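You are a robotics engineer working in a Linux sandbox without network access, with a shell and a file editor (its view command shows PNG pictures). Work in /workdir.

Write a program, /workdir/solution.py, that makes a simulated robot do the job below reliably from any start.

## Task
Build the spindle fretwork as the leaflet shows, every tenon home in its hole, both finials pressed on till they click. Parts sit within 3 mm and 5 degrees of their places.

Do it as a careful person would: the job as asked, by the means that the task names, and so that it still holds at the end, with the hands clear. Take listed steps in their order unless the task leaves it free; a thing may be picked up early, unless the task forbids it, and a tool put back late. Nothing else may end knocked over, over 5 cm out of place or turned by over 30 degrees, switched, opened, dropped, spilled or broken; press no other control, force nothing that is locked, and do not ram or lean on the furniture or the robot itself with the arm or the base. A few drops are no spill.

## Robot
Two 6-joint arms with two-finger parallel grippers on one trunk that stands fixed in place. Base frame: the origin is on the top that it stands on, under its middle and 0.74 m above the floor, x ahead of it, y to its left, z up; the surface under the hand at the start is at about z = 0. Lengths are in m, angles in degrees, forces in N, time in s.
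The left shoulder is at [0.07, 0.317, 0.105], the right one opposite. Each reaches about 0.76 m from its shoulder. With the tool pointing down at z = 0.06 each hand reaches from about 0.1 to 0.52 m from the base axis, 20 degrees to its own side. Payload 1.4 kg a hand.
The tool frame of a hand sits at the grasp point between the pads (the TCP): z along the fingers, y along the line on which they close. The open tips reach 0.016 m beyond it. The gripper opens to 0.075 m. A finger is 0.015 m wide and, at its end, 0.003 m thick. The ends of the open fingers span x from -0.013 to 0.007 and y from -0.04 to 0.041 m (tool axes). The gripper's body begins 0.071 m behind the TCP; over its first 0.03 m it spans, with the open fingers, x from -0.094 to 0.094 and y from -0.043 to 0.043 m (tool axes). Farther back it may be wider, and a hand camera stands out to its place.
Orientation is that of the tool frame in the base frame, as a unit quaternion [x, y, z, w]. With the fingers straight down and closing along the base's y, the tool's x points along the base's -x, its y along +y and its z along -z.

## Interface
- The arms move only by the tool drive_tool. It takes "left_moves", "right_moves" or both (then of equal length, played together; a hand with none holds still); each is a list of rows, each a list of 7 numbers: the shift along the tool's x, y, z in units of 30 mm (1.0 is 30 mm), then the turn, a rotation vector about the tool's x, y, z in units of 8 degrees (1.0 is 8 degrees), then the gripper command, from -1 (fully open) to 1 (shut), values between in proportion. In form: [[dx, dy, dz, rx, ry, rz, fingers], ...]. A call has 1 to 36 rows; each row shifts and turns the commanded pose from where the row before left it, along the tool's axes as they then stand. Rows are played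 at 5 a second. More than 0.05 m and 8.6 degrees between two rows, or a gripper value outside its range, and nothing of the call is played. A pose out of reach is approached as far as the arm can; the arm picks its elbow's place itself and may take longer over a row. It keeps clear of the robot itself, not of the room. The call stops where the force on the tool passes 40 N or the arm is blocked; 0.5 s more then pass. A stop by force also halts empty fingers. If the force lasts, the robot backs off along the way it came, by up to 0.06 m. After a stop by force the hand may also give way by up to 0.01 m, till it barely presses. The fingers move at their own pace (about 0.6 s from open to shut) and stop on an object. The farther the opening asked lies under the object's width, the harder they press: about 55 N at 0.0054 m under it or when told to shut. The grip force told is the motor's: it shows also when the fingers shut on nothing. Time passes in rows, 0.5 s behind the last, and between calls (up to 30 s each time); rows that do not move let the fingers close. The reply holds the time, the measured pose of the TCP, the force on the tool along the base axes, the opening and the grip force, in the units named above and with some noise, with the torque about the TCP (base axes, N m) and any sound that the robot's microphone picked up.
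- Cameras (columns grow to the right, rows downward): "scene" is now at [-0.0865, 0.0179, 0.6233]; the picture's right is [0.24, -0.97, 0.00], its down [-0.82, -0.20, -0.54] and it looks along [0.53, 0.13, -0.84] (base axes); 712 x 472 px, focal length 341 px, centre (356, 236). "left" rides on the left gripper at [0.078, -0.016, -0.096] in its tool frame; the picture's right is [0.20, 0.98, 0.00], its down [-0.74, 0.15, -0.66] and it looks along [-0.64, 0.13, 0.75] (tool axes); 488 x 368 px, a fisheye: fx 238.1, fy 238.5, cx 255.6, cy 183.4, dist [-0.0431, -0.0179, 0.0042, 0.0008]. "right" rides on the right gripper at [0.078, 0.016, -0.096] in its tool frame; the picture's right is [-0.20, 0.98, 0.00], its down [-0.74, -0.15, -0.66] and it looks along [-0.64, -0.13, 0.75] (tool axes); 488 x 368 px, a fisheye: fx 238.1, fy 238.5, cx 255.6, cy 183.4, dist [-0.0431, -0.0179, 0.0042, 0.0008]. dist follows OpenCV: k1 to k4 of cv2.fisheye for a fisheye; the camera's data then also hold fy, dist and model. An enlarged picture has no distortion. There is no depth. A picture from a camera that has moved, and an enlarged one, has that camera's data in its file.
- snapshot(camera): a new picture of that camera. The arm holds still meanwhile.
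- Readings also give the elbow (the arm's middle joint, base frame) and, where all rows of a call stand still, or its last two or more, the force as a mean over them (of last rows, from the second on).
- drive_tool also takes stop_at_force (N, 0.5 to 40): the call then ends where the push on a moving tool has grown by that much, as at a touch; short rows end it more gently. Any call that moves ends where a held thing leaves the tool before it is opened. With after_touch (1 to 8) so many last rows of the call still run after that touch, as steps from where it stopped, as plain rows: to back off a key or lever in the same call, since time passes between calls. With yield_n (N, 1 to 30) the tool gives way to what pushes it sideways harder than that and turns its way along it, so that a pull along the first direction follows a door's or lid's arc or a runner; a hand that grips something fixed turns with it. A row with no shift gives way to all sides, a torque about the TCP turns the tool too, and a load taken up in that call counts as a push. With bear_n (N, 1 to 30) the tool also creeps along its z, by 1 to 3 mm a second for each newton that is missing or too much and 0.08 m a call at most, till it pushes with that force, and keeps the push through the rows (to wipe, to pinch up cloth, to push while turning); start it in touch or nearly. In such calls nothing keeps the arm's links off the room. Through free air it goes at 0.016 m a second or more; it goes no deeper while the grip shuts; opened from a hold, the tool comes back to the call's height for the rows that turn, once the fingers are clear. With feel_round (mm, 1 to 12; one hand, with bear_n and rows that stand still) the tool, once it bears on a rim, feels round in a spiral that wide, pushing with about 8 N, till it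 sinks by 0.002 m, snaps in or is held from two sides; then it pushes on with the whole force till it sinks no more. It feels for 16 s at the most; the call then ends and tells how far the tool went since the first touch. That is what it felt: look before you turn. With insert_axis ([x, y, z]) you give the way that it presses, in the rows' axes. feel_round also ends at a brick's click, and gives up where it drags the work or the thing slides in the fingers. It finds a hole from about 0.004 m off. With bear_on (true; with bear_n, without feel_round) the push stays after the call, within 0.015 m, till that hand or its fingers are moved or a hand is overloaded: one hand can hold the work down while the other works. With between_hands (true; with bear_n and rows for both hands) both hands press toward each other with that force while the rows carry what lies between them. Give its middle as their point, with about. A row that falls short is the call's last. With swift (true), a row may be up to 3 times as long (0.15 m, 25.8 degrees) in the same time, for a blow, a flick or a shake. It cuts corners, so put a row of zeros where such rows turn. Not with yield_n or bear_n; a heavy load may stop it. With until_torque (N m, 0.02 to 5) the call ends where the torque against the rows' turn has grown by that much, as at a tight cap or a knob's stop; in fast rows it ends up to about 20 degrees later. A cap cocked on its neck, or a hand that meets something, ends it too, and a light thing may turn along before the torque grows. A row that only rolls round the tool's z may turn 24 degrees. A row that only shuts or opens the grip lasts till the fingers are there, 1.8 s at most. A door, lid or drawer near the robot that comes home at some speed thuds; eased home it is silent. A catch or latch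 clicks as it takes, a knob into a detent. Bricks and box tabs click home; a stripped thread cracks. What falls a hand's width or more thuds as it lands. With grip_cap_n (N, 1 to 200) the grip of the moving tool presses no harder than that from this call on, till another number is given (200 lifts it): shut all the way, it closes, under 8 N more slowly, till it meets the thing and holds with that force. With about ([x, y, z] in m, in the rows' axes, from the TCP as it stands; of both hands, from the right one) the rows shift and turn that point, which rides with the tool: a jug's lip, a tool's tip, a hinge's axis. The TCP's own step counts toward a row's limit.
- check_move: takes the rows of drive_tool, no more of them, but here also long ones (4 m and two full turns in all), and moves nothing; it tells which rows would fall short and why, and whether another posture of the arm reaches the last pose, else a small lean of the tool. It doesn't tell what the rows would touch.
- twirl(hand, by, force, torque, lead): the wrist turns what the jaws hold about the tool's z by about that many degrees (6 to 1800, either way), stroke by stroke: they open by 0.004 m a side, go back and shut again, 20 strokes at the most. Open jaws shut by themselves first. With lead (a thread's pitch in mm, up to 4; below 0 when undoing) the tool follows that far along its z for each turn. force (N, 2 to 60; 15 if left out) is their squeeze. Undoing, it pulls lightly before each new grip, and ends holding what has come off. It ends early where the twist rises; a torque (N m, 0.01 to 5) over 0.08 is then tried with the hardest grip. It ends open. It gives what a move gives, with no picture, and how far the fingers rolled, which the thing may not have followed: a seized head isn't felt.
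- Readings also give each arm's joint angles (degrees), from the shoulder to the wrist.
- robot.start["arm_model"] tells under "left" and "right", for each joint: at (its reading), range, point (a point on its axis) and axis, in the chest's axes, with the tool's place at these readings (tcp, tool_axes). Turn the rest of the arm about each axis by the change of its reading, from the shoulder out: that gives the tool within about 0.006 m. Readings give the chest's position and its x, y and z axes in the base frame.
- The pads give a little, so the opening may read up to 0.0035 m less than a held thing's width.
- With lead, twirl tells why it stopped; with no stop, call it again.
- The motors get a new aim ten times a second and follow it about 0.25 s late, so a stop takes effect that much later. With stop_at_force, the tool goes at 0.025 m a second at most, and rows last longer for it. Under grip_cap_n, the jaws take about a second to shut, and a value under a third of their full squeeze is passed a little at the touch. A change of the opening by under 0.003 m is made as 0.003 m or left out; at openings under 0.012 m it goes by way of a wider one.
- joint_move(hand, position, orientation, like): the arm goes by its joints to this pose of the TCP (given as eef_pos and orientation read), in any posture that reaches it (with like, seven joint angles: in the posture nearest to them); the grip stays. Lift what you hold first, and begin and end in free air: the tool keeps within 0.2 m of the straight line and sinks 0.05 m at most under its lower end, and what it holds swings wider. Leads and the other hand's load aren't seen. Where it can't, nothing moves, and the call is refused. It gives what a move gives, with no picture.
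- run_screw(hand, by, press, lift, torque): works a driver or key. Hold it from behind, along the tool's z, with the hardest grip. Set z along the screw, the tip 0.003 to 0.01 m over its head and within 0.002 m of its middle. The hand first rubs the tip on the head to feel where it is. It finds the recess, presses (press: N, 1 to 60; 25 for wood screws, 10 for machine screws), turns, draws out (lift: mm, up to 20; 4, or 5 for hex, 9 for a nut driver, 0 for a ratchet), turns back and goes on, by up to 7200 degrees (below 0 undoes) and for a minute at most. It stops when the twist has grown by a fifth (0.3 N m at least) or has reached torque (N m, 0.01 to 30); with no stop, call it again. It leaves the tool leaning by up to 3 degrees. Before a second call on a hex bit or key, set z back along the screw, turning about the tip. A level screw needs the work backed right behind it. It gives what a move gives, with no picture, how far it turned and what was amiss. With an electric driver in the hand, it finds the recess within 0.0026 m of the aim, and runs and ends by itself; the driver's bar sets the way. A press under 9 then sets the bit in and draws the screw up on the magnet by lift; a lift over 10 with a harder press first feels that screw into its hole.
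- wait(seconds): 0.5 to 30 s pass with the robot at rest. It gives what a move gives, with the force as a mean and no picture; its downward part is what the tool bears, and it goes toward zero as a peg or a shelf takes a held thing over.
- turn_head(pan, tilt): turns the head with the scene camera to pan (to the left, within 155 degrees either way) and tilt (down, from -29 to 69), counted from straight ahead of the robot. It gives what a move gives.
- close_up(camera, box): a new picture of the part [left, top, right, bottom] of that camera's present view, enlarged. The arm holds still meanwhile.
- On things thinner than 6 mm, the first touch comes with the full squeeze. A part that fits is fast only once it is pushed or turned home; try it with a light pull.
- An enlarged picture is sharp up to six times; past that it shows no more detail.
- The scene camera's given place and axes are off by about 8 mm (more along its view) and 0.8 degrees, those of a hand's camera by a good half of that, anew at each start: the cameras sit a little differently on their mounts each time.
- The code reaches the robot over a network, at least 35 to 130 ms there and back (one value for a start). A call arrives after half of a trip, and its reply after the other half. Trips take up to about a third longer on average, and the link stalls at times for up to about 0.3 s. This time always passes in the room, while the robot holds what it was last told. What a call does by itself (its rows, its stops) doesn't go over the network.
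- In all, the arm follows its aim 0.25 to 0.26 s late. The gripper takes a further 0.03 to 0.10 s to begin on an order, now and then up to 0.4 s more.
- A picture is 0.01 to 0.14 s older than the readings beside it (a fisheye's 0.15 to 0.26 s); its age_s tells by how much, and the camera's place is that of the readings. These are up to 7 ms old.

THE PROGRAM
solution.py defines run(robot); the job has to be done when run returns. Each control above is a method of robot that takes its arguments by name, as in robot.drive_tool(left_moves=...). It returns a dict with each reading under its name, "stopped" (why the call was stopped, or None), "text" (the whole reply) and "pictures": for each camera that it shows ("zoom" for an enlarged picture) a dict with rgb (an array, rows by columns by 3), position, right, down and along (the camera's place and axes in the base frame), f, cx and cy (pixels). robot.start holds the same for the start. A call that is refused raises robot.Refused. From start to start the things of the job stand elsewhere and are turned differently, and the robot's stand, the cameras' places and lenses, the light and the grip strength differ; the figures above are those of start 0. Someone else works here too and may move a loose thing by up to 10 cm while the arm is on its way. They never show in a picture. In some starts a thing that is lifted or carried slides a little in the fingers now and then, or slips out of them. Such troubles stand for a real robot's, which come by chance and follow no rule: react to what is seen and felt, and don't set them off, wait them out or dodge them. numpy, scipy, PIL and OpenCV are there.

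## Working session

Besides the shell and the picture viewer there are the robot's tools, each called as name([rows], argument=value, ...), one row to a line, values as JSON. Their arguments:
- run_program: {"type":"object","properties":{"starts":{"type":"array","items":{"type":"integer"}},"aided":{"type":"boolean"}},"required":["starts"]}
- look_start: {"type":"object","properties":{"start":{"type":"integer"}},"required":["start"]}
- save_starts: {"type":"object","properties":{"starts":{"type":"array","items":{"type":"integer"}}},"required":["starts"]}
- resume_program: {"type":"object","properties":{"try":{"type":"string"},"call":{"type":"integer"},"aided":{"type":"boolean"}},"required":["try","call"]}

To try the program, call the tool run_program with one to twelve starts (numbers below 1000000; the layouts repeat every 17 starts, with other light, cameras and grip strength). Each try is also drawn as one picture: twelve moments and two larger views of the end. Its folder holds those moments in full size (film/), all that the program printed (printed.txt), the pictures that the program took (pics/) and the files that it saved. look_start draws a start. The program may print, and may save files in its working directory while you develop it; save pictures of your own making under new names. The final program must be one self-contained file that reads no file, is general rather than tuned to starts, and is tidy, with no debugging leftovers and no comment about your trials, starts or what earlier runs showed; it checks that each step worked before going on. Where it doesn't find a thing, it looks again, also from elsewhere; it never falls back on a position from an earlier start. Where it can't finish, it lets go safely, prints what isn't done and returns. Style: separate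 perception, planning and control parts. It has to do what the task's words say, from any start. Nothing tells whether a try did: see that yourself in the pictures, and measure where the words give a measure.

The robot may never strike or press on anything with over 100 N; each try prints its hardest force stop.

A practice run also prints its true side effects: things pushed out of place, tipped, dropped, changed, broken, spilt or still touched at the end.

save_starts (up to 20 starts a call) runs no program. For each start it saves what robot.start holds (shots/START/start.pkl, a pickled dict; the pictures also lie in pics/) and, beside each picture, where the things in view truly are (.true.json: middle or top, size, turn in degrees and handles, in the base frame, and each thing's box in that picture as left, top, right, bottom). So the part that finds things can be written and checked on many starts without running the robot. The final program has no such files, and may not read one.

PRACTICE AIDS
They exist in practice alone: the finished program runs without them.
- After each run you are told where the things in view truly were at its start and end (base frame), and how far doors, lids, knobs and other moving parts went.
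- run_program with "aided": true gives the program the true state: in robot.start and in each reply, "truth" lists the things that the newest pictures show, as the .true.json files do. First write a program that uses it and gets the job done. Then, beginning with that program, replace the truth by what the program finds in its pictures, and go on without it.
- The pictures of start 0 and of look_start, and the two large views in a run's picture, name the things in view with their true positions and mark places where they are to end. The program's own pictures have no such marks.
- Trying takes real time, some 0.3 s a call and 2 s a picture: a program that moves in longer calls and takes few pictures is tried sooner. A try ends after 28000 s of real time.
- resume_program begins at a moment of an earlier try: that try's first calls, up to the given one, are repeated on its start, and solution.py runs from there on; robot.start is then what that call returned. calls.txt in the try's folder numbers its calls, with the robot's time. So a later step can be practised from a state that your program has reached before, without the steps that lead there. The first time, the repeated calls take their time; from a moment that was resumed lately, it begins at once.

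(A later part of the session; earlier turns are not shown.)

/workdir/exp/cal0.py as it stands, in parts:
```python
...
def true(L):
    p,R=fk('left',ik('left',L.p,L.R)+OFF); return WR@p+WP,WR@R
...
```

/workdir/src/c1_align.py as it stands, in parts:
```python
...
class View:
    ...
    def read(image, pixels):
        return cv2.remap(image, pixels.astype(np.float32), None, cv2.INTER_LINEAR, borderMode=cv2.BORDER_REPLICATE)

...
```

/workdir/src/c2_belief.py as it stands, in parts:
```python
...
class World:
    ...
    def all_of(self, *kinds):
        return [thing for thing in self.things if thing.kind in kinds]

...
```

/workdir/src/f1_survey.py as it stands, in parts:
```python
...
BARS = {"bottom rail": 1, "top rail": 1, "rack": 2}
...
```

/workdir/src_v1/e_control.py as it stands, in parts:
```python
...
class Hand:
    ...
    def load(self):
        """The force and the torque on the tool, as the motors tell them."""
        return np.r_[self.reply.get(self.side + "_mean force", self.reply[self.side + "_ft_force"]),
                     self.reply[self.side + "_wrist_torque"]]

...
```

```bash
cd /workdir; cat src/d_plan.py src/e_control.py
```

```text
# ======================================================================================
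# Planning
# ======================================================================================

class Trouble(Exception):
    """A step did not go as planned; it may be tried anew."""


TRAVEL_CLEARANCE = 22 * MM
BACK_OFF = 45 * MM
STEP_BACK = 25 * MM
HOVER = 7 * MM


class Fence:
    """The space known to be free of other things: over the kit, widening upward, and high up round the arms' feet."""

    CEILING = 0.63
    DISCS = np.array([(x, y * sign) for x, y in ((0.06, 0.3), (-0.14, 0.38)) for sign in (-1, 1)])

    def __init__(self, ground):
        feet = [arm_foot(side)[:2] for side in SIDES]
        self.sides = ConvexHull(np.array(ground + feet)).equations if ground else None

    def distance(self, points):
        """How far inside the points are."""
        flat, z = points[:, :2], points[:, 2]
        inside = np.minimum(0.27 - cdist(flat, self.DISCS).min(1), z - 0.2)
        if self.sides is not None:
            inside = np.maximum(inside, 15 * MM + 0.3 * z - (flat @ self.sides[:, :2].T + self.sides[:, 2]).max(1))
        return np.minimum(inside, self.CEILING - z)


class Obstacles:
    """What one arm, with a given finger gap and whatever it holds, has to keep clear of."""

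    def __init__(self, world, arm, gap, loaded=True, ignore=()):
        self.arm, self.gap, self.fence = arm, gap, Fence(world.ground)
        held = [thing for thing in world.things if thing.rides_on(arm)]
        self.load = np.zeros((0, 4))
        for thing in held if loaded else ():
            balls = thing.shape.spheres()
            self.load = np.r_[self.load, np.c_[carry(relative(arm, thing), balls[:, :3]), balls[:, 3]]]
        self.solids = [(thing.shape, thing.pose()) for thing in world.things if thing not in held and thing not in ignore]
        self.solids += [(other.body(PARKED[side]), np.eye(4)) for side, other in world.arms.items() if other is not arm]
        self.solids.append((POLE, np.eye(4)))

    def add(self, shape, T):
        self.solids.append((shape, T))
        return self

    def clearance(self, joints, table_factor=1.0):
        """For each posture, the least distance to anything (up to 40 mm) and how far the arm is inside the fence."""
        centres, radii = self.arm.balls_at(joints, self.gap, self.load)
        trunk = len(LINK_BALLS[0]) + len(LINK_BALLS[1])
        hand = trunk + len(LINK_BALLS[2]) + len(LINK_BALLS[3])
        own = np.linalg.norm(centres[:, hand::3, None] - centres[:, None, :trunk], axis=3) - radii[hand::3, None] - radii[:trunk]
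        fenced = self.fence.distance(centres[:, trunk:].reshape(-1, 3)).reshape(len(centres), -1) - radii[trunk:]
        centres, radii = centres[:, len(LINK_BALLS[0]) + 2:], radii[len(LINK_BALLS[0]) + 2:]
        points, radii = centres.reshape(-1, 3), np.tile(radii, len(centres))
        room = np.minimum(table_factor * (points[:, 2] - radii), 40 * MM)
        for shape, T in self.solids:
            near = ((points - carry(T, shape.middle)) ** 2).sum(1) < (shape.reach + radii + 40 * MM) ** 2
            if near.any():
                room[near] = np.minimum(room[near], shape.distance(carry(inverse(T), points[near])) - radii[near])
        return np.array([np.minimum(room.reshape(len(centres), -1).min(1), own.min((1, 2)) + 5 * MM), fenced.min(1)])


def joint_travel(change):
    """Roughly how far (m) the hand moves with a change of posture."""
    return np.linalg.norm(change * [0.45, 0.45, 0.4, 0.35, 0.3, 0.2], axis=-1)


def between(a, b, step):
    return np.linspace(a, b, 2 + int(joint_travel(b - a) / step))


def find_route(obstacles, start, goal):
    """Postures from start to goal between which the arm can move freely: two random trees that grow together."""
    ends, side = np.array([start, goal]), obstacles.arm.side
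    tight, least_room = obstacles.clearance(ends), min(joint_room(side, ends).min() - 0.01, 0)

    def free(a, b):
        path = between(a, b, 10 * MM)
        away = joint_travel(path[:, None] - ends)
        needed = (tight[:, None] - [[[1.5 * MM]], [[5 * MM]]] + 0.15 * np.maximum(away - 0.02, 0)).min(2)
        needed = np.minimum(needed, [[TRAVEL_CLEARANCE], [0]])
        return (joint_room(side, path) >= least_room).all() and (obstacles.clearance(path) >= needed).all()

    def nearest(tree, posture):
        return tree[joint_travel(np.array([branch[-1] for branch in tree]) - posture).argmin()]

    if free(start, goal):
        return [start, goal]
    rng, trees = np.random.default_rng(0), ([[start]], [[goal]])
    for attempt in range(1200):
        grown, other = trees[attempt % 2], trees[1 - attempt % 2]
        sample = start + rng.random() * (goal - start) + rng.normal((0, -12, -15, 0, 0, 0), (20, 20, 25, 25, 20, 25)) * DEG
        branch = nearest(grown, sample)
        tip = branch[-1] + (sample - branch[-1]) * min(1, rng.uniform(0.03, 0.2) / joint_travel(sample - branch[-1]))
        if free(branch[-1], tip):
            grown.append(branch + [tip])
            if free(tip, nearest(other, tip)[-1]):
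                route = grown[-1] + nearest(other, tip)[::-1]
                return shorten(route[::-1] if attempt % 2 else route, free)
    raise Trouble("no free way for the %s arm" % side)


def shorten(route, free):
    route = [route[0]] + [posture for a, b in zip(route, route[1:]) for posture in between(a, b, 0.06)[1:]]
    short, at = [route[0]], 0
    while at < len(route) - 1:
        at = next((k for k in range(len(route) - 1, at + 1, -1) if free(route[at], route[k])), at + 1)
        short.append(route[at])
    return short


class Grip:
    """A way to hold a part: a point of it (mm) lies between the pads, depth beyond the TCP; the tilt counts from its z."""

    def __init__(self, point, depth, tilt_deg, width, merit, pinch=True):
        self.tool = pose(rot_y(np.pi - tilt_deg * DEG), np.array(point) * MM) @ pose(p=-depth * MM * UP)
        self.depth, self.width, self.merit, self.pinch = depth * MM, width * MM, merit, pinch
        self.opening = self.width + 16 * MM


def grips_for(kind):
    """A little tilt keeps the soft wrist right above the part; much tilt is for parts that lie on their side."""
    if kind == "top rail":
        return [Grip((along, 0, 9), 9.5, tilt, 40, -abs(along) / 40 - abs(tilt) / 60)
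                for along in range(-125, 126, 25) for tilt in (-32, -20, 10, 20, 32)]
    steep = (55, 62, 70, 80, 90, -90, -80, -70)
    if kind == "finial":
        return [Grip((0, 0, 7), 6.5, tilt, 24, -abs(abs(tilt) - 70) / 25) for tilt in steep]
    if kind == "ball":
        return [Grip((0, 0, 0), 5.5, tilt, 29, -abs(tilt - 22) / 15) for tilt in (12, 16, 20, 25, 30, 36, 45, *steep[:5])]
    height, width = {"post": (112, 28), "spindle": (119, 14)}.get(kind, (114, 10))
    return ([Grip((0, 0, height), 0, tilt, width, -abs(tilt - 14) / 12) for tilt in (12, 16, 20, 25, 30, 38)]
            + [Grip((0, 0, height), 5 if kind == "post" else 11, tilt, width, -3 - abs(tilt) / 30) for tilt in steep])


def presses_for(kind):
    """Ways to bear on a part that is already on its seat; a ball is pushed by the finger tips astride its dowel."""
    if kind == "ball":
        return [Grip((0, 0, 14), 16, tilt, 13, -tilt / 10, pinch=False) for tilt in (16, 22, 26, 30, 34, 38, 44)]
    if kind == "finial":
        return [Grip((0, 0, 22), 0, tilt, 24, -abs(tilt - 11) / 4) for tilt in (9, 11, 13, 15, 17, 20, 24)]
    return [grip for grip in grips_for(kind) if grip.tool[2, 2] < -0.8]


def twins(kind):
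    """The turns that leave a part looking the same."""
    turns = [pose(rot_z(a * DEG)) for a in range(0, 360, 180 if kind == "top rail" else 10)]
    return turns + [turn @ pose(rot_x(np.pi)) for turn in turns] if kind == "ball" else turns


def backed_off(tool, distance=BACK_OFF):
    return shifted(tool, -distance * tool[:3, 2])


def approach(tool):
    return [tool, backed_off(tool, BACK_OFF / 2), backed_off(tool)]


def best_station(obstacles, ways):
    """Of several ways (lists of tool poses), the one with most room: (merit, its number), or None."""
    arm, numbers, postures = obstacles.arm, [], []
    for number, way in enumerate(ways):
        joints = list(itertools.takewhile(lambda found: found is not None, map(arm.joints_at, way)))
        if len(joints) == len(way):
            numbers.append(number)
            postures.append(joints)
    if not numbers:
        return None
    postures = np.array(postures)
    room = joint_room(arm.side, postures).min(1)
    usable = room > 1 * DEG
    if not usable.any():
        return None
    numbers, postures, room = np.array(numbers)[usable], postures[usable], room[usable]
    clearance, fenced = obstacles.clearance(postures.reshape(-1, 6), 4.0).reshape(2, len(postures), -1).min(2)
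    merit = (-6 * np.exp(-clearance / (4 * MM)) - 2 * np.exp(-room / (3 * DEG)) + np.minimum(fenced, 0) / (15 * MM)
             - (postures[:, 0, 4] / (45 * DEG)) ** 2 - 0.4 * (postures[:, 0, 5] / (90 * DEG)) ** 2)
    merit[clearance < 1.5 * MM] = -np.inf
    return (merit.max(), numbers[merit.argmax()]) if np.isfinite(merit.max()) else None


class Seat:
    """Where a part belongs: a place on its base, entered from above over the stroke (mm) and let go of at the slack."""

    def __init__(self, name, kind, base, place, stroke, slack=0.0):
        self.name, self.kind, self.base, self.place = name, kind, base, place
        self.stroke, self.slack, self.unknowns = stroke * MM, slack * MM, base.unknowns

    def pose(self):
        return self.base.pose() @ self.place


class Plan:
    """One arm's way to go about a part: the grip and the tool's pose in the part's frame."""

    def __init__(self, arm, grip, tool, merit):
        self.arm, self.grip, self.tool, self.merit = arm, grip, tool, merit


def best_plan(plans):
    return max(filter(None, plans), key=lambda plan: plan.merit, default=None)


def plan_taking(world, arm, part, start, grip):
    """The best way to take up a part that lies at the pose start with this grip, or None."""
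    tools = [turn @ grip.tool for turn in twins(part.kind) if (start @ turn @ grip.tool)[2, 2] < -0.3]
    obstacles = Obstacles(world, arm, grip.opening, loaded=False, ignore=[part]).add(part.shape, start)
    best = best_station(obstacles, [approach(start @ tool) for tool in tools])
    return best and Plan(arm, grip, tools[best[1]], best[0])


def plan_leaving(world, arm, part, seat, grip, tool):
    """The best way to seat a part that is held like that (the tool's pose in the part's frame), or None."""
    released = shifted(seat.pose(), seat.slack * UP)
    tools, ways = [], []
    for turned in (turn @ tool for turn in twins(part.kind)):
        hover = arm.joints_at(shifted(seat.pose() @ turned, (seat.stroke + HOVER) * UP))
        if hover is not None and joint_room(arm.side, hover) > 2 * DEG:
            tools.append(turned)
            ways.append(approach(released @ turned))
    obstacles = Obstacles(world, arm, grip.opening, loaded=False, ignore=[part]).add(part.shape, released)
    best = best_station(obstacles, ways)
    return best and Plan(arm, grip, tools[best[1]], best[0])


def plan_transfer(world, arm, part, start, seat):
    """The best way for this arm to take a part from the pose start so that it can bring it to the seat, or None."""
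    plans = []
    for grip in grips_for(part.kind):
        take = plan_taking(world, arm, part, start, grip)
        leave = take and plan_leaving(world, arm, part, seat, grip, grip.tool)
        if leave:
            plans.append(Plan(arm, grip, take.tool, grip.merit + take.merit + leave.merit))
    return best_plan(plans)


def plan_pressing(world, arm, part, seat):
    """The best way for this arm to press a part from where it is down into its seat, or None."""
    plans, obstacles = [], functools.partial(Obstacles, world, arm, ignore=[part])
    start = shifted(seat.pose(), max(relative(seat, part)[2, 3], 0) * UP)
    for grip in presses_for(part.kind):
        tools = [turn @ grip.tool for turn in twins(part.kind) if turn[2, 2] > 0]
        ways = [[seat.pose() @ tool, blend(seat.pose(), start, 0.5) @ tool, start @ tool, backed_off(start @ tool, STEP_BACK)]
                for tool in tools]
        best = best_station(obstacles(grip.opening if grip.pinch else grip.width + 6 * MM), ways)
        if best:
            plans.append(Plan(arm, grip, tools[best[1]], grip.merit + best[0]))
    return best_plan(plans)


def free_holes(world, rack):
    return [hole for hole in rack.shape.holes
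            if all(np.linalg.norm(rod.place.value[:2, 3] - hole[:2]) > 10 * MM for rod in world.all_on(rack))]


def rests_for(world, part):
    """Seats in which a part can be put aside: free holes of the racks for a rod, free spots on the table for any."""
    racks = world.all_of("rack") if part.kind in RODS else []
    seats = [Seat("a rack", part.kind, rack, pose(p=hole), 19) for rack in racks for hole in free_holes(world, rack)]
    others = [thing for thing in world.things if thing is not part and thing.parent is TABLE]
    fence, balls = Fence(world.ground), part.shape.spheres()
    for spot, yaw in itertools.product(WORK_AREA[8::16, ::16].reshape(-1, 3), range(0, 1 if part.kind == "ball" else 360, 45)):
        if part.kind == "top rail":
            T = pose(rot_z(yaw * DEG), spot)
        else:
            T = resting(part.kind, spot, 0 if part.kind == "ball" else 90 * DEG, yaw * DEG, 0, 0)[1]
        points = carry(T, balls[:, :3])
        room = min([fence.distance(points).min() - 10 * MM, POLE.distance(points).min() - 30 * MM]
                   + [np.linalg.norm(points - arm_foot(side) * [1, 1, 0], axis=1).min() - 0.08 for side in SIDES]
                   + [thing.shape.distance(carry(inverse(thing.pose()), points)).min() for thing in others])
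        if room > balls[:, 3].max() + 22 * MM:
            seats.append(Seat("the table", part.kind, TABLE, T, 12))
    return seats


def plan_relay(world, part, seat, tries=60):
    """Where to put a part down on the way so that it can be taken anew for its seat: (first plan, rest), or None."""
    rests, choices = rests_for(world, part), []
    np.random.default_rng(0).shuffle(rests)
    rests.sort(key=lambda rest: np.linalg.norm(rest.pose()[:2, 3] - seat.pose()[:2, 3]) // 0.2 - (rest.base is not TABLE))
    for rest in rests[:tries]:
        second = best_plan(plan_transfer(world, arm, part, rest.pose(), seat) for arm in world.arms.values())
        first = second and best_plan(plan_transfer(world, arm, part, part.pose(), rest) for arm in world.arms.values())
        if first:
            choices.append((first.merit + 2 * second.merit, first, rest))
        if len(choices) == 6:
            break
    return max(choices, key=lambda choice: choice[0])[1:] if choices else None


def plan_viewpoint(world, arm, target, swing_deg, tilt_deg, distance, lowest=0.24):
    """A posture, as near to the wish as can be, in which the hand's camera sees the target ahead of the fingers."""
    eye, outward = world.cameras[arm.side].mount.value[:3, 3], target - arm_foot(arm.side)
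    obstacles, choices = Obstacles(world, arm, arm.gap), []
    for swing, tilt, away, aside in itertools.product(range(-75, 76, 15), range(15, 66, 10), np.arange(0.2, 0.6, 0.05), (0, 18)):
        R = rot_z(np.arctan2(outward[1], outward[0]) + swing * DEG) @ rot_y(np.pi - tilt * DEG)
        tool = pose(R, target - R @ (eye + away * rot_y(-(aside + 4) * DEG)[:, 2]))
        joints = arm.joints_at(tool) if tool[2, 3] >= lowest else None
        if joints is not None and joint_room(arm.side, joints) > 3 * DEG:
            wish = np.array([(swing - swing_deg) / 20, (tilt - tilt_deg) / 20, (away - distance) / 0.08, 1 - aside / 18])
            choices.append((wish @ wish, joints))
    for _, joints in sorted(choices, key=lambda choice: choice[0]):
        if (obstacles.clearance(joints)[:, 0] > (35 * MM, 0)).all():
            return joints
    return None


# ======================================================================================
# Control
# ======================================================================================

ROW_SHIFT, ROW_TURN, MOST_ROWS = 30 * MM, 8 * DEG, 36
FAINT_FORCE = 3.0


def stride(a, b):
    """The size of a move between two poses, with turns counted at a hand's length."""
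    change = pose_log(inverse(a) @ b)
    return max(np.linalg.norm(change[:3]), 0.25 * np.linalg.norm(change[3:]))


class Hand:
    """Moves one arm and its fingers. Poses handed to it are true poses of the tool in the table's frame."""

    def __init__(self, robot, world, side):
        self.robot, self.world, self.side = robot, world, side
        self.arm, self.camera = world.arms[side], world.cameras[side]
        self.fingers, self.reply, self.snaps = -1.0, robot.start, 0

    def play(self, readings, rest=1, start=None, **options):
        """Drives from the present reading through further ones, a row each, and rests for some rows."""
        poses = [self.arm.reading() if start is None else start] + list(readings)
        changes = [pose_log(inverse(a) @ b) for a, b in zip(poses, poses[1:])] + [np.zeros(6)] * rest
        rows = [[*map(float, change / np.repeat([ROW_SHIFT, ROW_TURN], 3)), self.fingers] for change in changes]
        for first in range(0, len(rows), MOST_ROWS):
            try:
                self.reply = self.robot.drive_tool(**{self.side + "_moves": rows[first:first + MOST_ROWS]}, **options)
            except self.robot.Refused as refusal:
                raise Trouble("a move was refused: %s" % refusal) from refusal
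            for arm in self.world.arms.values():
                arm.moved_to(arm.read_tool(self.reply))
                arm.gap = self.reply[arm.side + "_finger_gap"]
            self.snaps += any(word in self.reply["text"].partition("heard")[2] for word in ("snap", "click"))
            if self.reply["stopped"]:
                raise Trouble("the %s arm was stopped: %s" % (self.side, self.reply["stopped"]))

    def set_fingers(self, gap):
        order = float(np.clip(1 - 2 * gap / WIDEST_GAP, -1, 1))
        if order != self.fingers:
            self.fingers = order
            self.play([], rest=3)

    def reading_at(self, T):
        joints = self.arm.joints_at(T)
        if joints is None or joint_room(self.side, joints) < -1.5 * DEG:
            raise Trouble("the %s arm cannot reach that pose" % self.side)
        return tool_pose(self.side, joints)

    def glide(self, T, step=8 * MM, rest=1):
        """Goes straight to a pose nearby."""
        start, end = self.arm.reading(), self.reading_at(T)
        count = 1 + int(stride(start, end) / step)
        self.play([blend(start, end, k / count) for k in range(1, count + 1)], rest)

    def miss(self, T, point):
        """How far a point that rides on the tool is from where pose T would have it."""
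        return carry(self.arm.pose(), point) - carry(T, point)

    def force(self):
        """The upward force on the tool, as the motors tell it."""
        return self.reply.get(self.side + "_mean force", self.reply[self.side + "_ft_force"])[2]

    def settle(self, T, tolerance=0.7 * MM, points=((0, 0, 0),), step=8 * MM):
        """Glides to a pose and makes up for what the soft joints fall short of, unless something is in the way."""
        for _ in range(4):
            self.glide(T, step)
            if np.linalg.norm(self.miss(T, points), axis=1).max() < tolerance or self.force() > 7:
                break

    def wrist_bend(self, point, force):
        """How far the joints of the soft wrist yield to an upward force at a point of the tool."""
        lever = self.arm.reading()[:3, :3] @ point
        return joint_levers(self.side, self.arm.joints) @ np.r_[force * UP, np.cross(lever, force * UP)] * JOINT_GIVE

    def reaim(self, aim, new_aim):
        """Changes the posture that the joints aim at, which under load is not the one they have."""
        new_aim = np.clip(new_aim, LOWEST - 2 * DEG, HIGHEST + 2 * DEG)
        poses = tool_pose(self.side, between(aim, new_aim, 3 * MM))
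        self.play(poses[1:], 3, poses[0])
        return new_aim

    def push(self, seated, point, end, firm, most):
        """Lowers a point of the tool toward a height above where the pose seated has it, and tells the height reached.

        It stops at a snap, at the force most, or near the end where the force is by firm above that of sliding.
        The wrist is aimed as far beyond its place as the load bends it back, so that the push stays upright."""
        self.play([], rest=3)
        idle, snaps, height = self.force(), self.snaps, self.miss(seated, point)[2]
        step, force, drag, aim, bent = 2.5 * MM, 0.0, 0.0, self.arm.joints, np.zeros(6)
        for _ in range(80):
            step = min(step, max(height - end + 1 * MM, 1.2 * MM))
            goal = joints_for(self.side, self.reading_at(shifted(seated, (height - step) * UP)))
            bend = self.wrist_bend(point, force)
            aim = self.reaim(aim, aim + goal - self.arm.joints - (bend - bent))
            bent, before, height = bend, height, self.miss(seated, point)[2]
            force = self.force() - idle if self.force() - idle > FAINT_FORCE else 0.0
            lag = self.arm.reading()[2, 3] - tool_pose(self.side, aim + bent)[2, 3]
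            at_end = height < end + 2 * MM and force > drag + firm or height < end - (1.5 + 0.25 * force) * MM
            if at_end or force > most or lag > (8 + force) * MM or self.snaps > snaps:
                break
            sliding = before - height > 0.6 * step
            drag = force if sliding and height > end + 3 * MM else drag
            step = min(1.5 * step, 8 * MM) if sliding else 1.2 * MM
        if force or lag > 2 * MM:
            self.reaim(aim, self.arm.joints)
        return height

    def follow(self, route, obstacles):
        """Goes along a route of postures, slowly at its corners and where it is tight."""
        legs = [between(a, b, 3 * MM) for a, b in zip(route, route[1:])]
        path = np.concatenate([legs[0][:1]] + [leg[1:] for leg in legs])
        poses = tool_pose(self.side, path)
        way = np.r_[0, np.cumsum([stride(a, b) for a, b in zip(poses, poses[1:])])]
        corners = way[np.r_[0, np.cumsum([len(leg) - 1 for leg in legs])]]
        pace = np.clip(obstacles.clearance(path)[0], 8 * MM, 32 * MM)
        pace = np.minimum(pace, np.sqrt((5 * MM) ** 2 + 14 * MM * np.abs(way[:, None] - corners).min(1)))
        times = np.r_[0, np.cumsum(np.diff(way) / pace[1:])]
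        ticks = np.linspace(0, times[-1], 2 + int(times[-1]))[1:]
        self.play(tool_pose(self.side, np.array([np.interp(ticks, times, joint) for joint in path.T]).T))

    def travel_to(self, joints):
        if joint_travel(joints - self.arm.joints) > 5 * MM:
            obstacles = Obstacles(self.world, self.arm, self.arm.gap)
            self.follow(find_route(obstacles, self.arm.joints, joints), obstacles)

    def travel(self, T):
        self.travel_to(joints_for(self.side, self.reading_at(T)))

    def park(self):
        if joint_travel(PARKED[self.side] - self.arm.joints) > 30 * MM:
            self.travel_to(PARKED[self.side])

    def rise(self):
        """From the starting pose straight up, leaning the tool as the wrist needs it, to above all parts."""
        start, wrist = self.arm.reading(), heading(self.arm.joints[0] + np.pi / 2)
        heights = np.linspace(start[2, 3], 0.27, 12)[1:]
        self.play([pose(rot_exp(-wrist * np.interp(z, (0.14, 0.27), (0, 30 * DEG))) @ start[:3, :3], [*start[:2, 3], z])
                   for z in heights])
```

```bash
cd /workdir; cat src/f1_survey.py src_v1/f_job.py exp/dev.py exp/mk.sh exp/e21.py
```

```text
# ======================================================================================
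# Control: looking around
# ======================================================================================

BARS = {"bottom rail": 1, "top rail": 1, "rack": 2}
TOUR = ((0, 35, 0.4), (35, 45, 0.3), (-30, 30, 0.3), (30, 45, 0.3), (-35, 55, 0.3), (20, 25, 0.35))


class Survey:
    """Moves the arms out of the scene camera's way, or their cameras about, to learn where everything is."""

    def __init__(self, robot):
        self.world = World(robot.start)
        self.eyes = Eyes(robot, self.world)
        self.finder, self.scene = Finder(self.eyes), self.world.cameras["scene"]
        self.hands = {side: Hand(robot, self.world, side) for side in SIDES}
        self.hand, self.learnt, self.unsorted = None, set(), {}

    def begin(self):
        for hand in self.hands.values():
            hand.rise()
        for view, camera in self.outlooks():
            self.find_bars(view, camera)
            self.finder.find_loose(view, camera, SHAPES)
            if all(self.world.all_of(kind) for kind in BARS):
                break
        self.sort_rods()

    def park(self):
        for hand in sorted(self.hands.values(), key=lambda hand: hand is not self.hand):
            hand.park()

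    def use(self, side):
        """Makes way for that arm and, the first time, learns its errors."""
        for hand in self.hands.values():
            if hand.side != side:
                hand.park()
        self.hand = self.hands[side]
        if side not in self.learnt:
            self.learn_arm(self.hand)
            self.learnt.add(side)
        return self.hand

    def sides_by_ease(self, target):
        return sorted(SIDES, key=lambda side: np.linalg.norm(target - arm_foot(side)) - 0.25 * (side in self.learnt))

    def view_from_hand(self, hand, target, *wish):
        """Takes the hand to where its camera sees the target; tells if there is such a place."""
        joints = plan_viewpoint(self.world, hand.arm, target, *wish)
        if joints is not None:
            hand.travel_to(joints)
        return joints is not None

    def observe_bars(self, view, camera, target):
        bars = [bar for bar in self.world.all_on(TABLE) if bar.kind in BARS]
        for bar in sorted(bars, key=lambda bar: np.linalg.norm(bar.middle() - target)):
            self.eyes.observe(view, camera, bar)

    def learn_arm(self, hand):
        """Finds the errors of an arm and its camera by looking at the nearest rails and racks from several sides."""
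        bars = [bar.middle() for bar in self.world.all_on(TABLE) if bar.kind in BARS]
        bars.sort(key=lambda middle: np.linalg.norm(middle - arm_foot(hand.side)))
        for target, wish in zip(itertools.cycle(bars[:3]), TOUR):
            if self.view_from_hand(hand, target, *wish):
                self.observe_bars(self.eyes.overview(hand.camera), hand.camera, target)

    def outlooks(self):
        """Overviews (view, camera) of the table: first the scene camera's, then those of the hands, spot by spot."""
        self.park()
        yield self.eyes.overview(self.scene), self.scene
        for side in self.sides_by_ease(np.array([0.3, 0.1, 0])):
            hand = self.use(side)
            for x, y in ((0.45, 0.48), (0.48, 0.25), (0.45, 0.03), (0.25, 0.03), (0.22, 0.25), (0.25, 0.48)):
                target = np.array([x, y * SIDES[side], 0])
                if self.view_from_hand(hand, target, 0, 15, 0.35):
                    view = self.eyes.overview(hand.camera)
                    self.observe_bars(view, hand.camera, target)
                    yield view, hand.camera

    def find_bars(self, view, camera):
        for kind, count in BARS.items():
            for _ in range(count - len(self.world.all_of(kind))):
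                bar = self.finder.find_bar(view, camera, kind)
                if bar is not None and kind == "rack":
                    self.doubt_holes(bar)

    def doubt_holes(self, rack):
        """Until they have been looked at, the holes of a rack that seem free count as holding the thickest rod."""
        for hole in free_holes(self.world, rack):
            self.unsorted[self.world.add("post", rack, pose(p=hole), IN_HOLE)] = []

    def sort_rods(self):
        """Looks at the racks from the side to tell what stands in their doubtful holes."""
        for rack in self.world.all_of("rack"):
            rods = [rod for rod in self.world.all_on(rack) if rod in self.unsorted]
            for side, tilt, offset in itertools.product(self.sides_by_ease(rack.middle()), (50, 35), (0, 35)):
                if all(is_clear(self.unsorted[rod]) for rod in rods):
                    break
                hand, target = self.use(side), rack.middle() + 60 * MM * UP
                outward, across = target - arm_foot(side), rack.pose()[:3, 1]
                swing = np.arctan(np.cross(outward, across)[2] / (outward @ across + 1e-9)) / DEG
                if self.view_from_hand(hand, target, np.clip(swing, -55, 55) - np.sign(swing) * offset, tilt, 0.35):
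                    view = self.eyes.shoot(hand.camera, np.concatenate([thing.outline() for thing in (rack, *rods)]))
                    if view and self.eyes.observe(view, hand.camera, rack, [slid(rack, 3, 2)]):
                        for rod in rods:
                            self.unsorted[rod] += self.finder.rod_scores(view, hand.camera, rod)
            for rod in rods:
                kind = rod_kind(self.unsorted.pop(rod))
                self.world.forget(rod)
                if kind is not None:
                    self.world.add(kind, rack, rod.place.value, IN_HOLE)

    def free_parts(self, kind):
        return [part for part in self.world.all_of(kind) if part.parent is TABLE or getattr(part.parent, "kind", "") == "rack"]

    def seek(self, kind):
        """Looks from one place after another until a free part of that kind is known."""
        if kind in RODS:
            for rack in self.world.all_of("rack"):
                self.doubt_holes(rack)
            self.sort_rods()
        for view, camera in self.outlooks() if not self.free_parts(kind) else ():
            self.find_bars(view, camera)
            self.finder.find_loose(view, camera, [kind])
            self.sort_rods()
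            if self.free_parts(kind):
                return
        if not self.free_parts(kind):
            raise Trouble("no %s is to be found" % kind)

    def take_stock(self):
        """Checks on all things with the scene camera, forgets those that are gone and seeks them anew."""
        self.park()
        moved = [thing for thing in self.world.all_on(TABLE) if not self.check_on(thing)]
        riders = {thing: [rider for rider in self.world.things if rider.rides_on(thing)] for thing in moved}
        for thing in moved:
            self.world.forget(thing)
        view = self.eyes.overview(self.scene)
        for thing in moved:
            found = riders[thing] and self.finder.find_bar(view, self.scene, thing.kind)
            if found:
                self.world.carry_over(riders[thing], thing, found)
        self.find_bars(view, self.scene)
        self.finder.find_loose(view, self.scene, SHAPES)
        self.sort_rods()

    def check_on(self, thing):
        """Whether a thing on the table is still about where it was; what is plainly gone from it is forgotten."""
        riders = [rider for rider in self.world.things if rider.rides_on(thing)]
        view = self.eyes.shoot(self.scene, np.concatenate([part.outline() for part in (thing, *riders)]), 20 * MM)
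        if view is None:
            return True
        if self.eyes.observe(view, self.scene, thing, [slid(thing, 3, 2), slid(thing, 10, 6)]) is False:
            return False
        for rider in riders if thing.kind != "rack" else ():
            if rider in self.world.things and self.eyes.observe(view, self.scene, rider, [LEANING]) is False:
                rider.home = False
        return True


# ======================================================================================
# The job
# ======================================================================================

ROD_HOLES = ((1, "post"), (7, "post"), (3, "spindle"), (5, "spindle"), (2, "low dowel"), (6, "low dowel"), (4, "high dowel"))
COLLARS = {"low dowel": 30, "high dowel": 72}
IN_HOLE = spread((0.2, 0.2, 0.1), (0.2, 0.2, 0.01))


def on_table(thing, shift, turn):
    """The covariance of a thing that may have been slid (mm) and turned (degrees) on the table."""
    R = thing.pose()[:3, :3]
    return respread(spread((shift, shift, 0), (0, 0, turn)), pose(R, -R @ thing.shape.middle))


def in_fingers(thing, shift, turn):
    """The covariance of a held thing that may have slid (mm) and swivelled (degrees) between the pads."""
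    return respread(spread((shift, 0.05 * shift, shift), (0.1 * turn, turn, 0.1 * turn)), thing.place.value)


class Handling:
    """Takes parts up and seats them, watching them all the way."""

    def __init__(self, robot):
        self.world = World(robot.start)
        self.belief, self.eyes = self.world.belief, Eyes(robot, self.world)
        self.hands = {side: Hand(robot, self.world, side) for side in SIDES}
        self.scene = self.world.cameras["scene"]

    def wide_view(self, hand):
        return self.eyes.shoot_box(hand.camera, hand.camera.size * (0.22, 0), hand.camera.size * (0.82, 0.66))

    def learn_arm(self, hand):
        """Finds the errors of an arm and its camera by looking at the rails and racks from several sides."""
        bars = self.world.all_of("bottom rail") + self.world.all_of("top rail") + self.world.all_of("rack")
        wishes = [(0, 0, 35, 0.4), (0, 35, 45, 0.3), (2, 35, 45, 0.3), (1, -30, 30, 0.3), (3, -30, 45, 0.3), (0, -35, 55, 0.3)]
        for number, swing, tilt, distance in wishes:
            target = bars[number].middle()
            joints = plan_viewpoint(self.world, hand.arm, target, swing, tilt, distance)
            if joints is not None:
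                hand.travel_to(joints)
                view = self.wide_view(hand)
                for bar in sorted(bars, key=lambda bar: np.linalg.norm(bar.middle() - target)):
                    self.eyes.observe(view, hand.camera, bar)

    def sight_loose(self, hand, part):
        """Checks on a part that is about to be taken."""
        base = part if part.parent is TABLE else part.parent
        things = {base: [on_table(base, 2, 2), on_table(base, 8, 6)]}
        things.setdefault(part, [spread(1, 2)])
        if not self.eyes.look(hand.camera, outline_points(part), things, 15 * MM)[part]:
            raise Trouble("the %s is not where it was" % part.kind)

    def pick(self, hand, part, plan):
        held = inverse(part.pose()) @ plan.take
        hand.set_fingers(plan.grip.opening)
        hand.travel(backed_off(plan.take))
        self.sight_loose(hand, part)
        hand.glide(backed_off(part.pose() @ held, 18 * MM))
        self.sight_loose(hand, part)
        hand.settle(part.pose() @ held, 1 * MM, step=5 * MM)
        hand.set_fingers(0)
        if not -4.5 * MM < hand.arm.gap - plan.grip.width < 1.5 * MM:
            raise Trouble("the fingers missed the %s" % part.kind)
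        base = part.parent
        self.belief.set_down(part, hand.arm, inverse(held), np.zeros((6, 6)))
        self.belief.loosen(part.place, respread(spread((1.5, 0.4, 1.5), (0.7, 2, 0.7)), part.place.value))
        hand.glide(shifted(hand.arm.pose(), 30 * MM * UP), 5 * MM)
        if base is not TABLE:
            self.belief.loosen(base.place, on_table(base, 1, 0.5))
        self.sight_held(hand, part)

    def sight_held(self, hand, part, others=None, also=None):
        things = {part: [in_fingers(part, 3, 3), in_fingers(part, 10, 8)], **(others or {})}
        points = outline_points(part) if also is None else np.r_[outline_points(part), also]
        seen = self.eyes.look(hand.camera, points, things, 15 * MM)
        if not seen[part]:
            raise Trouble("the %s is not in the fingers as it should be" % part.kind)

    def tool_for(self, hand, part, seat, height, like):
        """The tool's pose, turned as little as can be from like, that has the held part at a height above its seat."""
        held, goal = relative(hand.arm, part), seat.pose() @ pose(p=height * UP)
        R = like[:3, :3] @ held[:3, :3]
        R = rot_onto(R[:, 2], goal[:3, 2]) @ R
        if isinstance(part.shape, Bar):
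            R = rot_onto(R[:, 0], goal[:3, 0] * np.sign(R[:, 0] @ goal[:3, 0])) @ R
        return pose(R, goal[:3, 3]) @ inverse(held)

    def sight_seat(self, hand, part, seat):
        """Looks at the held part together with what it goes into."""
        rail = self.world.all_of("bottom rail")[0]
        others = {rail: [on_table(rail, 3, 2)]}
        near = [thing for thing in self.world.things if thing.rides_on(rail) and thing.kind != "ball"]
        near.sort(key=lambda thing: np.linalg.norm(thing.middle() - part.middle()))
        others.update({thing: [] for thing in near[:3]})
        self.belief.loosen(part.place, in_fingers(part, 0.3, 0.3))
        self.sight_held(hand, part, others, None if seat.base is rail else outline_points(seat.base, 0.09))
        if part.kind == "top rail":
            self.eyes.look(self.scene, np.r_[outline_points(part), outline_points(rail)], {part: [], **others, **{thing: [] for thing in near}})

    def line_up(self, hand, part, seat, like):
        """Brings the leading points of the held part right above where they go in."""
        leads = part.shape.holes[[0, -1]] * [1, 1, 0] if isinstance(part.shape, Bar) else np.array([[0, 0, part.shape.low]])
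        for attempt in range(6):
            self.sight_seat(hand, part, seat)
            aim, points = self.tool_for(hand, part, seat, seat.stroke + 4 * MM, like), carry(part.place.value, leads)
            miss = hand.miss(aim, points)
            print("  miss", miss / MM, "sd", np.sqrt(np.diag(respread(self.belief.predict(seat, part)[1], pose(p=leads[0]))))[:3] / MM)
            if attempt and np.linalg.norm(miss[:, :2], axis=1).max() < 0.9 * MM:
                break
            hand.settle(aim, 0.6 * MM, points)
        return leads

    def put(self, hand, part, seat, plan, release=True):
        aim = lambda height: self.tool_for(hand, part, seat, height, plan.leave)
        hand.travel(aim(seat.stroke + HOVER))
        leads = self.line_up(hand, part, seat, plan.leave)
        for height in seat.stages:
            hand.glide(aim(height), 3 * MM)
            print("  down", height, hand.miss(aim(height), carry(part.place.value, leads)) / MM, hand.reply[hand.side + "_ft_force"])
        self.sight_seat(hand, part, seat)
        print("  seated", pose_log(relative(seat, part))[:3] / MM)
        if not release:
            return
        hand.set_fingers(plan.grip.opening)
        R = rot_z(np.pi) if relative(seat, part)[0, 0] < 0 else np.eye(3)
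        self.belief.set_down(part, seat.base, seat.place @ pose(R), IN_HOLE)
        rail = self.world.all_of("bottom rail")[0]
        self.belief.loosen(rail.place, on_table(rail, 1, 0.5))
        hand.glide(backed_off(hand.arm.pose()))
        print("  after", self.eyes.look(hand.camera, outline_points(part), {rail: [on_table(rail, 3, 2)], part: [spread(1, 2), spread((1, 1, 6), 3)]}, 20 * MM).values())
        print("  lean", pose_log(inverse(pose(R)) @ relative(seat, part)) / np.repeat([MM, DEG], 3))


# ---- dev wrapper ----
import pickle, time, base64, zlib
np.set_printoptions(precision=1,suppress=True,linewidth=200)
NAMES={'wide bottom rail':'bottom rail','narrow top rail':'top rail','drilled offcut':'rack','dark end post':'post','turned spindle':'spindle','low collar dowel':'low dowel','high collar dowel':'high dowel','drilled ball':'ball','acorn finial':'finial'}
LOG=open('log.txt','w')
def log(*a): print('#%d'%Spy.calls,*a,file=LOG,flush=True)
class Spy:
    calls=0; truth=[]; pics=0; cur=None; last=None
    def __init__(s,robot): s._r=robot; s.start=robot.start; s.Refused=robot.Refused; Spy.truth=robot.start.get('truth') or []
    def __getattr__(s,n):
        f=getattr(s._r,n)
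        def g(**k):
            r=f(**k); Spy.calls+=1
            if r.get('truth'): Spy.truth=r['truth']
            extra=[l for l in r['text'].split('\n') if l.strip() and not l.startswith(('left_','right_','chest','head','left j','right j','clock'))]
            if n=='drive_tool' and extra: log('!!',extra)
            return r
        return g
def _flush():
    if Spy.cur is not None:
        n,img,txt,_=Spy.cur
        for i,t in enumerate(txt[:14]): cv2.putText(img,t,(3,12+13*i),0,0.42,(255,255,255),1,cv2.LINE_AA)
        cv2.imwrite('ov%04d.jpg'%n,img[...,::-1],[1,88]); Spy.cur=None
_shoot=Eyes.shoot_box
def shoot_box(self,camera,low,high):
    _flush(); v=_shoot(self,camera,low,high); Spy.pics+=1
    Spy.cur=(Spy.calls,((np.clip(v.rgb,0,255)/255.)**0.75*255).astype(np.uint8).copy(),['#%d %s f%d'%(Spy.calls,camera.name,v.focal)],v); return v
Eyes.shoot_box=shoot_box
def _paint(view,kind,f,screens,t):
    if Spy.cur and Spy.cur[3] is view:
        Spy.cur[2].append(t); tr=Trace(view,SHAPES[kind],f.T,screens)
        for q in tr.pixels: cv2.circle(Spy.cur[1],tuple(np.round(q*16).astype(int)),11,(0,255,0) if f.good else (255,0,0),-1,cv2.LINE_AA,4)
_fit=Eyes.fit
def fit(self,view,camera,thing,leeway=None):
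    f=_fit(self,view,camera,thing,leeway)
    if f.in_sight:
        d=pose_log(inverse(relative(camera,thing))@f.T)
        t='%s%s q%.2f n%d s%.0f d%.1f/%.1f'%(thing.kind,'' if leeway is None else '+',f.quality,f.edges,f.surprise,np.linalg.norm(d[:3]+np.cross(d[3:],thing.shape.middle))/MM,np.linalg.norm(d[3:])/DEG)
        log('   fit',camera.name[0],t,'' if f.good else 'NO'); _paint(view,thing.kind,f,self.world.screens(camera,thing),t)
    return f
Eyes.fit=fit
_try=Eyes.try_out
def try_out(self,view,camera,parent,guesses,screens):
    fits=_try(self,view,camera,parent,guesses,screens); k=int(np.argmax([f.merit for f in fits])); f=fits[k]
    by={}
    for g,x in zip(guesses,fits): by[g[0]]=max(by.get(g[0],-9),x.merit)
    t='%s q%.2f n%d s%.0f o%.2f'%(guesses[k][0],f.quality,f.edges,f.surprise,f.open_share)
    log('   try',camera.name[0],t,(camera.pose()@f.T)[:3,3]/MM,' '.join('%s:%.2f'%(a[:4],b) for a,b in by.items()) if len(by)>1 else '','' if f.good else 'NO'); _paint(view,guesses[k][0],f,screens,t)
    return fits
Eyes.try_out=try_out
def show_truth(*kinds):
    log('truth',[(NAMES[t['name']],t['centre'],t['tilt'],t['yaw']) for t in Spy.truth if NAMES.get(t['name']) in kinds])
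def show_cal(w,side):
    a=w.arms[side]; c=w.cameras[side]; sd=np.sqrt(np.diag(w.belief.cov))
    log('cal',side,'off',a.offsets.value/DEG,sd[a.offsets.rows]/DEG,'mount',pose_log(inverse(c.told)@c.mount.value)/np.repeat([MM,DEG],3),sd[c.mount.rows][:3]/MM)
def tilt_of(g): return round(180-np.degrees(np.arctan2(g.tool[0,2],g.tool[2,2]))%360)
def compare(w,truth):
    out=[]; left=list(w.things)
    for t in {(t['name'],tuple(t['centre'])):t for t in truth if t['name'] in NAMES}.values():
        c=[x for x in left if x.kind==NAMES[t['name']] and np.linalg.norm(x.middle()-t['centre'])<.03]
        if c: x=min(c,key=lambda x:np.linalg.norm(x.middle()-t['centre'])); left.remove(x); out.append('%s %.0f'%(x.kind[:4],np.linalg.norm(x.middle()-t['centre'])/MM))
        else: out.append('MISSING %s %s'%(t['name'],t['centre']))
    return ', '.join(out+['EXTRA %s %s'%(x.kind,x.middle()/MM) for x in left if x.kind!='rack'])
#!/bin/sh
# mk.sh eN : src + dev wrapper + experiment -> solution.py
cd /workdir; cat src/[a-z]*.py exp/dev.py > solution.py; for f in "$@"; do cat exp/$f.py >> solution.py; done; python3 -m py_compile solution.py
def run(robot):
    robot=Spy(robot); truth=list(Spy.truth); S=Survey(robot); t0=time.process_time()
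    try: S.begin()
    except Trouble as t: print('TROUBLE',t)
    _flush(); log('RESULT',compare(S.world,truth)); show_cal(S.world,'left'); log('cpu %.0f pics %d'%(time.process_time()-t0,Spy.pics),S.learnt,[c.balance if c.balance is None else c.balance*100 for c in S.world.cameras.values()])
```

```bash
cd /workdir; ls runs | tail -30; ls start0/pics; python3 -c "
import json
d=json.load(open('shots/0/pics/000_scene.true.json'))
for t in (d if isinstance(d,list) else d.get('things',d)): print(t)
" | head -40
```

```text
002_start0
003_start0
004_start0
005_start0
006_start0
007_start0
008_start0
009_start0
010_start0
011_start0
012_start0
013_start0
014_start0
015_start0
016_start0
017_start0
018_start0
019_start0
019_start1
019_start2
019_start3
019_start4
019_start5
019_start6
019_start7
019_start8
020_start1
000_left.json
000_left.png
000_right.json
000_right.png
000_scene.json
000_scene.png
{'name': 'wide bottom rail', 'centre': [0.311, 0.213, 0.012], 'size': [0.35, 0.07, 0.024], 'yaw': -89.0, 'tilt': 0, 'foot_top_z': [0.0, 0.024], 'box': [229, 199, 394, 259]}
{'name': 'dark end post', 'centre': [0.305, 0.436, 0.097], 'size': [0.028, 0.028, 0.179], 'yaw': -91.0, 'tilt': 0, 'foot_top_z': [0.007, 0.186], 'box': [183, 152, 221, 213]}
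{'name': 'low collar dowel', 'centre': [0.186, -0.058, 0.088], 'size': [0.019, 0.019, 0.162], 'yaw': -87.0, 'tilt': 0, 'foot_top_z': [0.007, 0.169], 'box': [425, 267, 450, 310]}
{'name': 'turned spindle', 'centre': [0.437, 0.434, 0.088], 'size': [0.023, 0.023, 0.162], 'yaw': -91.0, 'tilt': 0, 'foot_top_z': [0.007, 0.169], 'box': [219, 116, 244, 169]}
{'name': 'high collar dowel', 'centre': [0.318, -0.051, 0.088], 'size': [0.019, 0.019, 0.162], 'yaw': -87.0, 'tilt': 0, 'foot_top_z': [0.007, 0.169], 'box': [430, 201, 452, 250]}
{'name': 'turned spindle', 'centre': [0.252, -0.055, 0.088], 'size': [0.023, 0.023, 0.162], 'yaw': -87.0, 'tilt': 0, 'foot_top_z': [0.007, 0.169], 'box': [427, 232, 451, 278]}
{'name': 'low collar dowel', 'centre': [0.24, 0.437, 0.088], 'size': [0.019, 0.019, 0.162], 'yaw': -91.0, 'tilt': 0, 'foot_top_z': [0.007, 0.169], 'box': [168, 185, 204, 235]}
{'name': 'dark end post', 'centre': [0.371, 0.435, 0.097], 'size': [0.028, 0.028, 0.179], 'yaw': -91.0, 'tilt': 0, 'foot_top_z': [0.007, 0.186], 'box': [201, 130, 234, 191]}
{'name': 'drilled ball', 'centre': [0.473, 0.51, 0.013], 'size': [0.028, 0.028, 0.026], 'yaw': 109.0, 'tilt': 0, 'foot_top_z': [0.0, 0.026], 'box': [219, 149, 226, 160]}
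{'name': 'drilled ball', 'centre': [0.324, -0.166, 0.013], 'size': [0.028, 0.028, 0.026], 'yaw': 67.0, 'tilt': 0, 'foot_top_z': [0.0, 0.026], 'box': [481, 250, 496, 265]}
{'name': 'drilled ball', 'centre': [0.162, 0.085, 0.013], 'size': [0.028, 0.028, 0.026], 'yaw': 66.0, 'tilt': 0, 'foot_top_z': [0.0, 0.026], 'box': [344, 295, 360, 311]}
{'name': 'narrow top rail', 'centre': [0.465, 0.184, 0.009], 'size': [0.35, 0.04, 0.018], 'yaw': -84.0, 'tilt': 0, 'foot_top_z': [0.0, 0.018], 'box': [269, 166, 415, 197]}
{'name': 'acorn finial', 'centre': [0.207, 0.026, 0.012], 'size': [0.024, 0.024, 0.041], 'yaw': 179.0, 'tilt': 90, 'foot_top_z': [0.0, 0.024], 'box': [381, 277, 395, 298]}
{'name': 'acorn finial', 'centre': [0.397, 0.111, 0.012], 'size': [0.024, 0.024, 0.041], 'yaw': 74.0, 'tilt': 90, 'foot_top_z': [0.0, 0.024], 'box': [357, 201, 376, 215]}
{'name': 'red twenty amp breaker', 'centre': [0.38, -0.275, 0.033], 'size': [0.024, 0.074, 0.066], 'yaw': -90.0, 'tilt': 0, 'foot_top_z': [0.0, 0.066], 'box': [532, 224, 558, 265]}
{'name': 'yellow twenty five amp breaker', 'centre': [0.38, -0.33, 0.033], 'size': [0.024, 0.074, 0.066], 'yaw': -90.0, 'tilt': 0, 'foot_top_z': [0.0, 0.066], 'box': [558, 229, 588, 270]}
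```

View /workdir/start0/pics/000_scene.png

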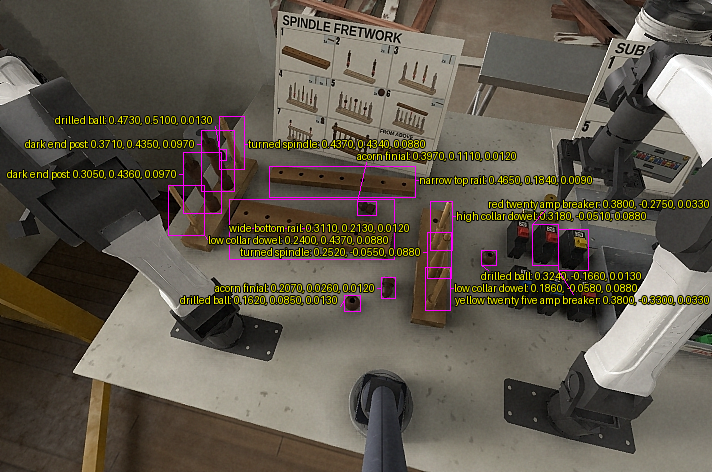

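```bash
cd /workdir; python3 - <<'E'
import re
p='src/f1_survey.py'; s=open(p).read()
s=s.replace("            if all(self.world.all_of(kind) for kind in BARS):\n","            if all(len(self.world.all_of(kind)) == count for kind, count in BARS.items()):\n")
open(p,'w').write(s)
E
exp/mk.sh e21
```

```text
(no output)
```

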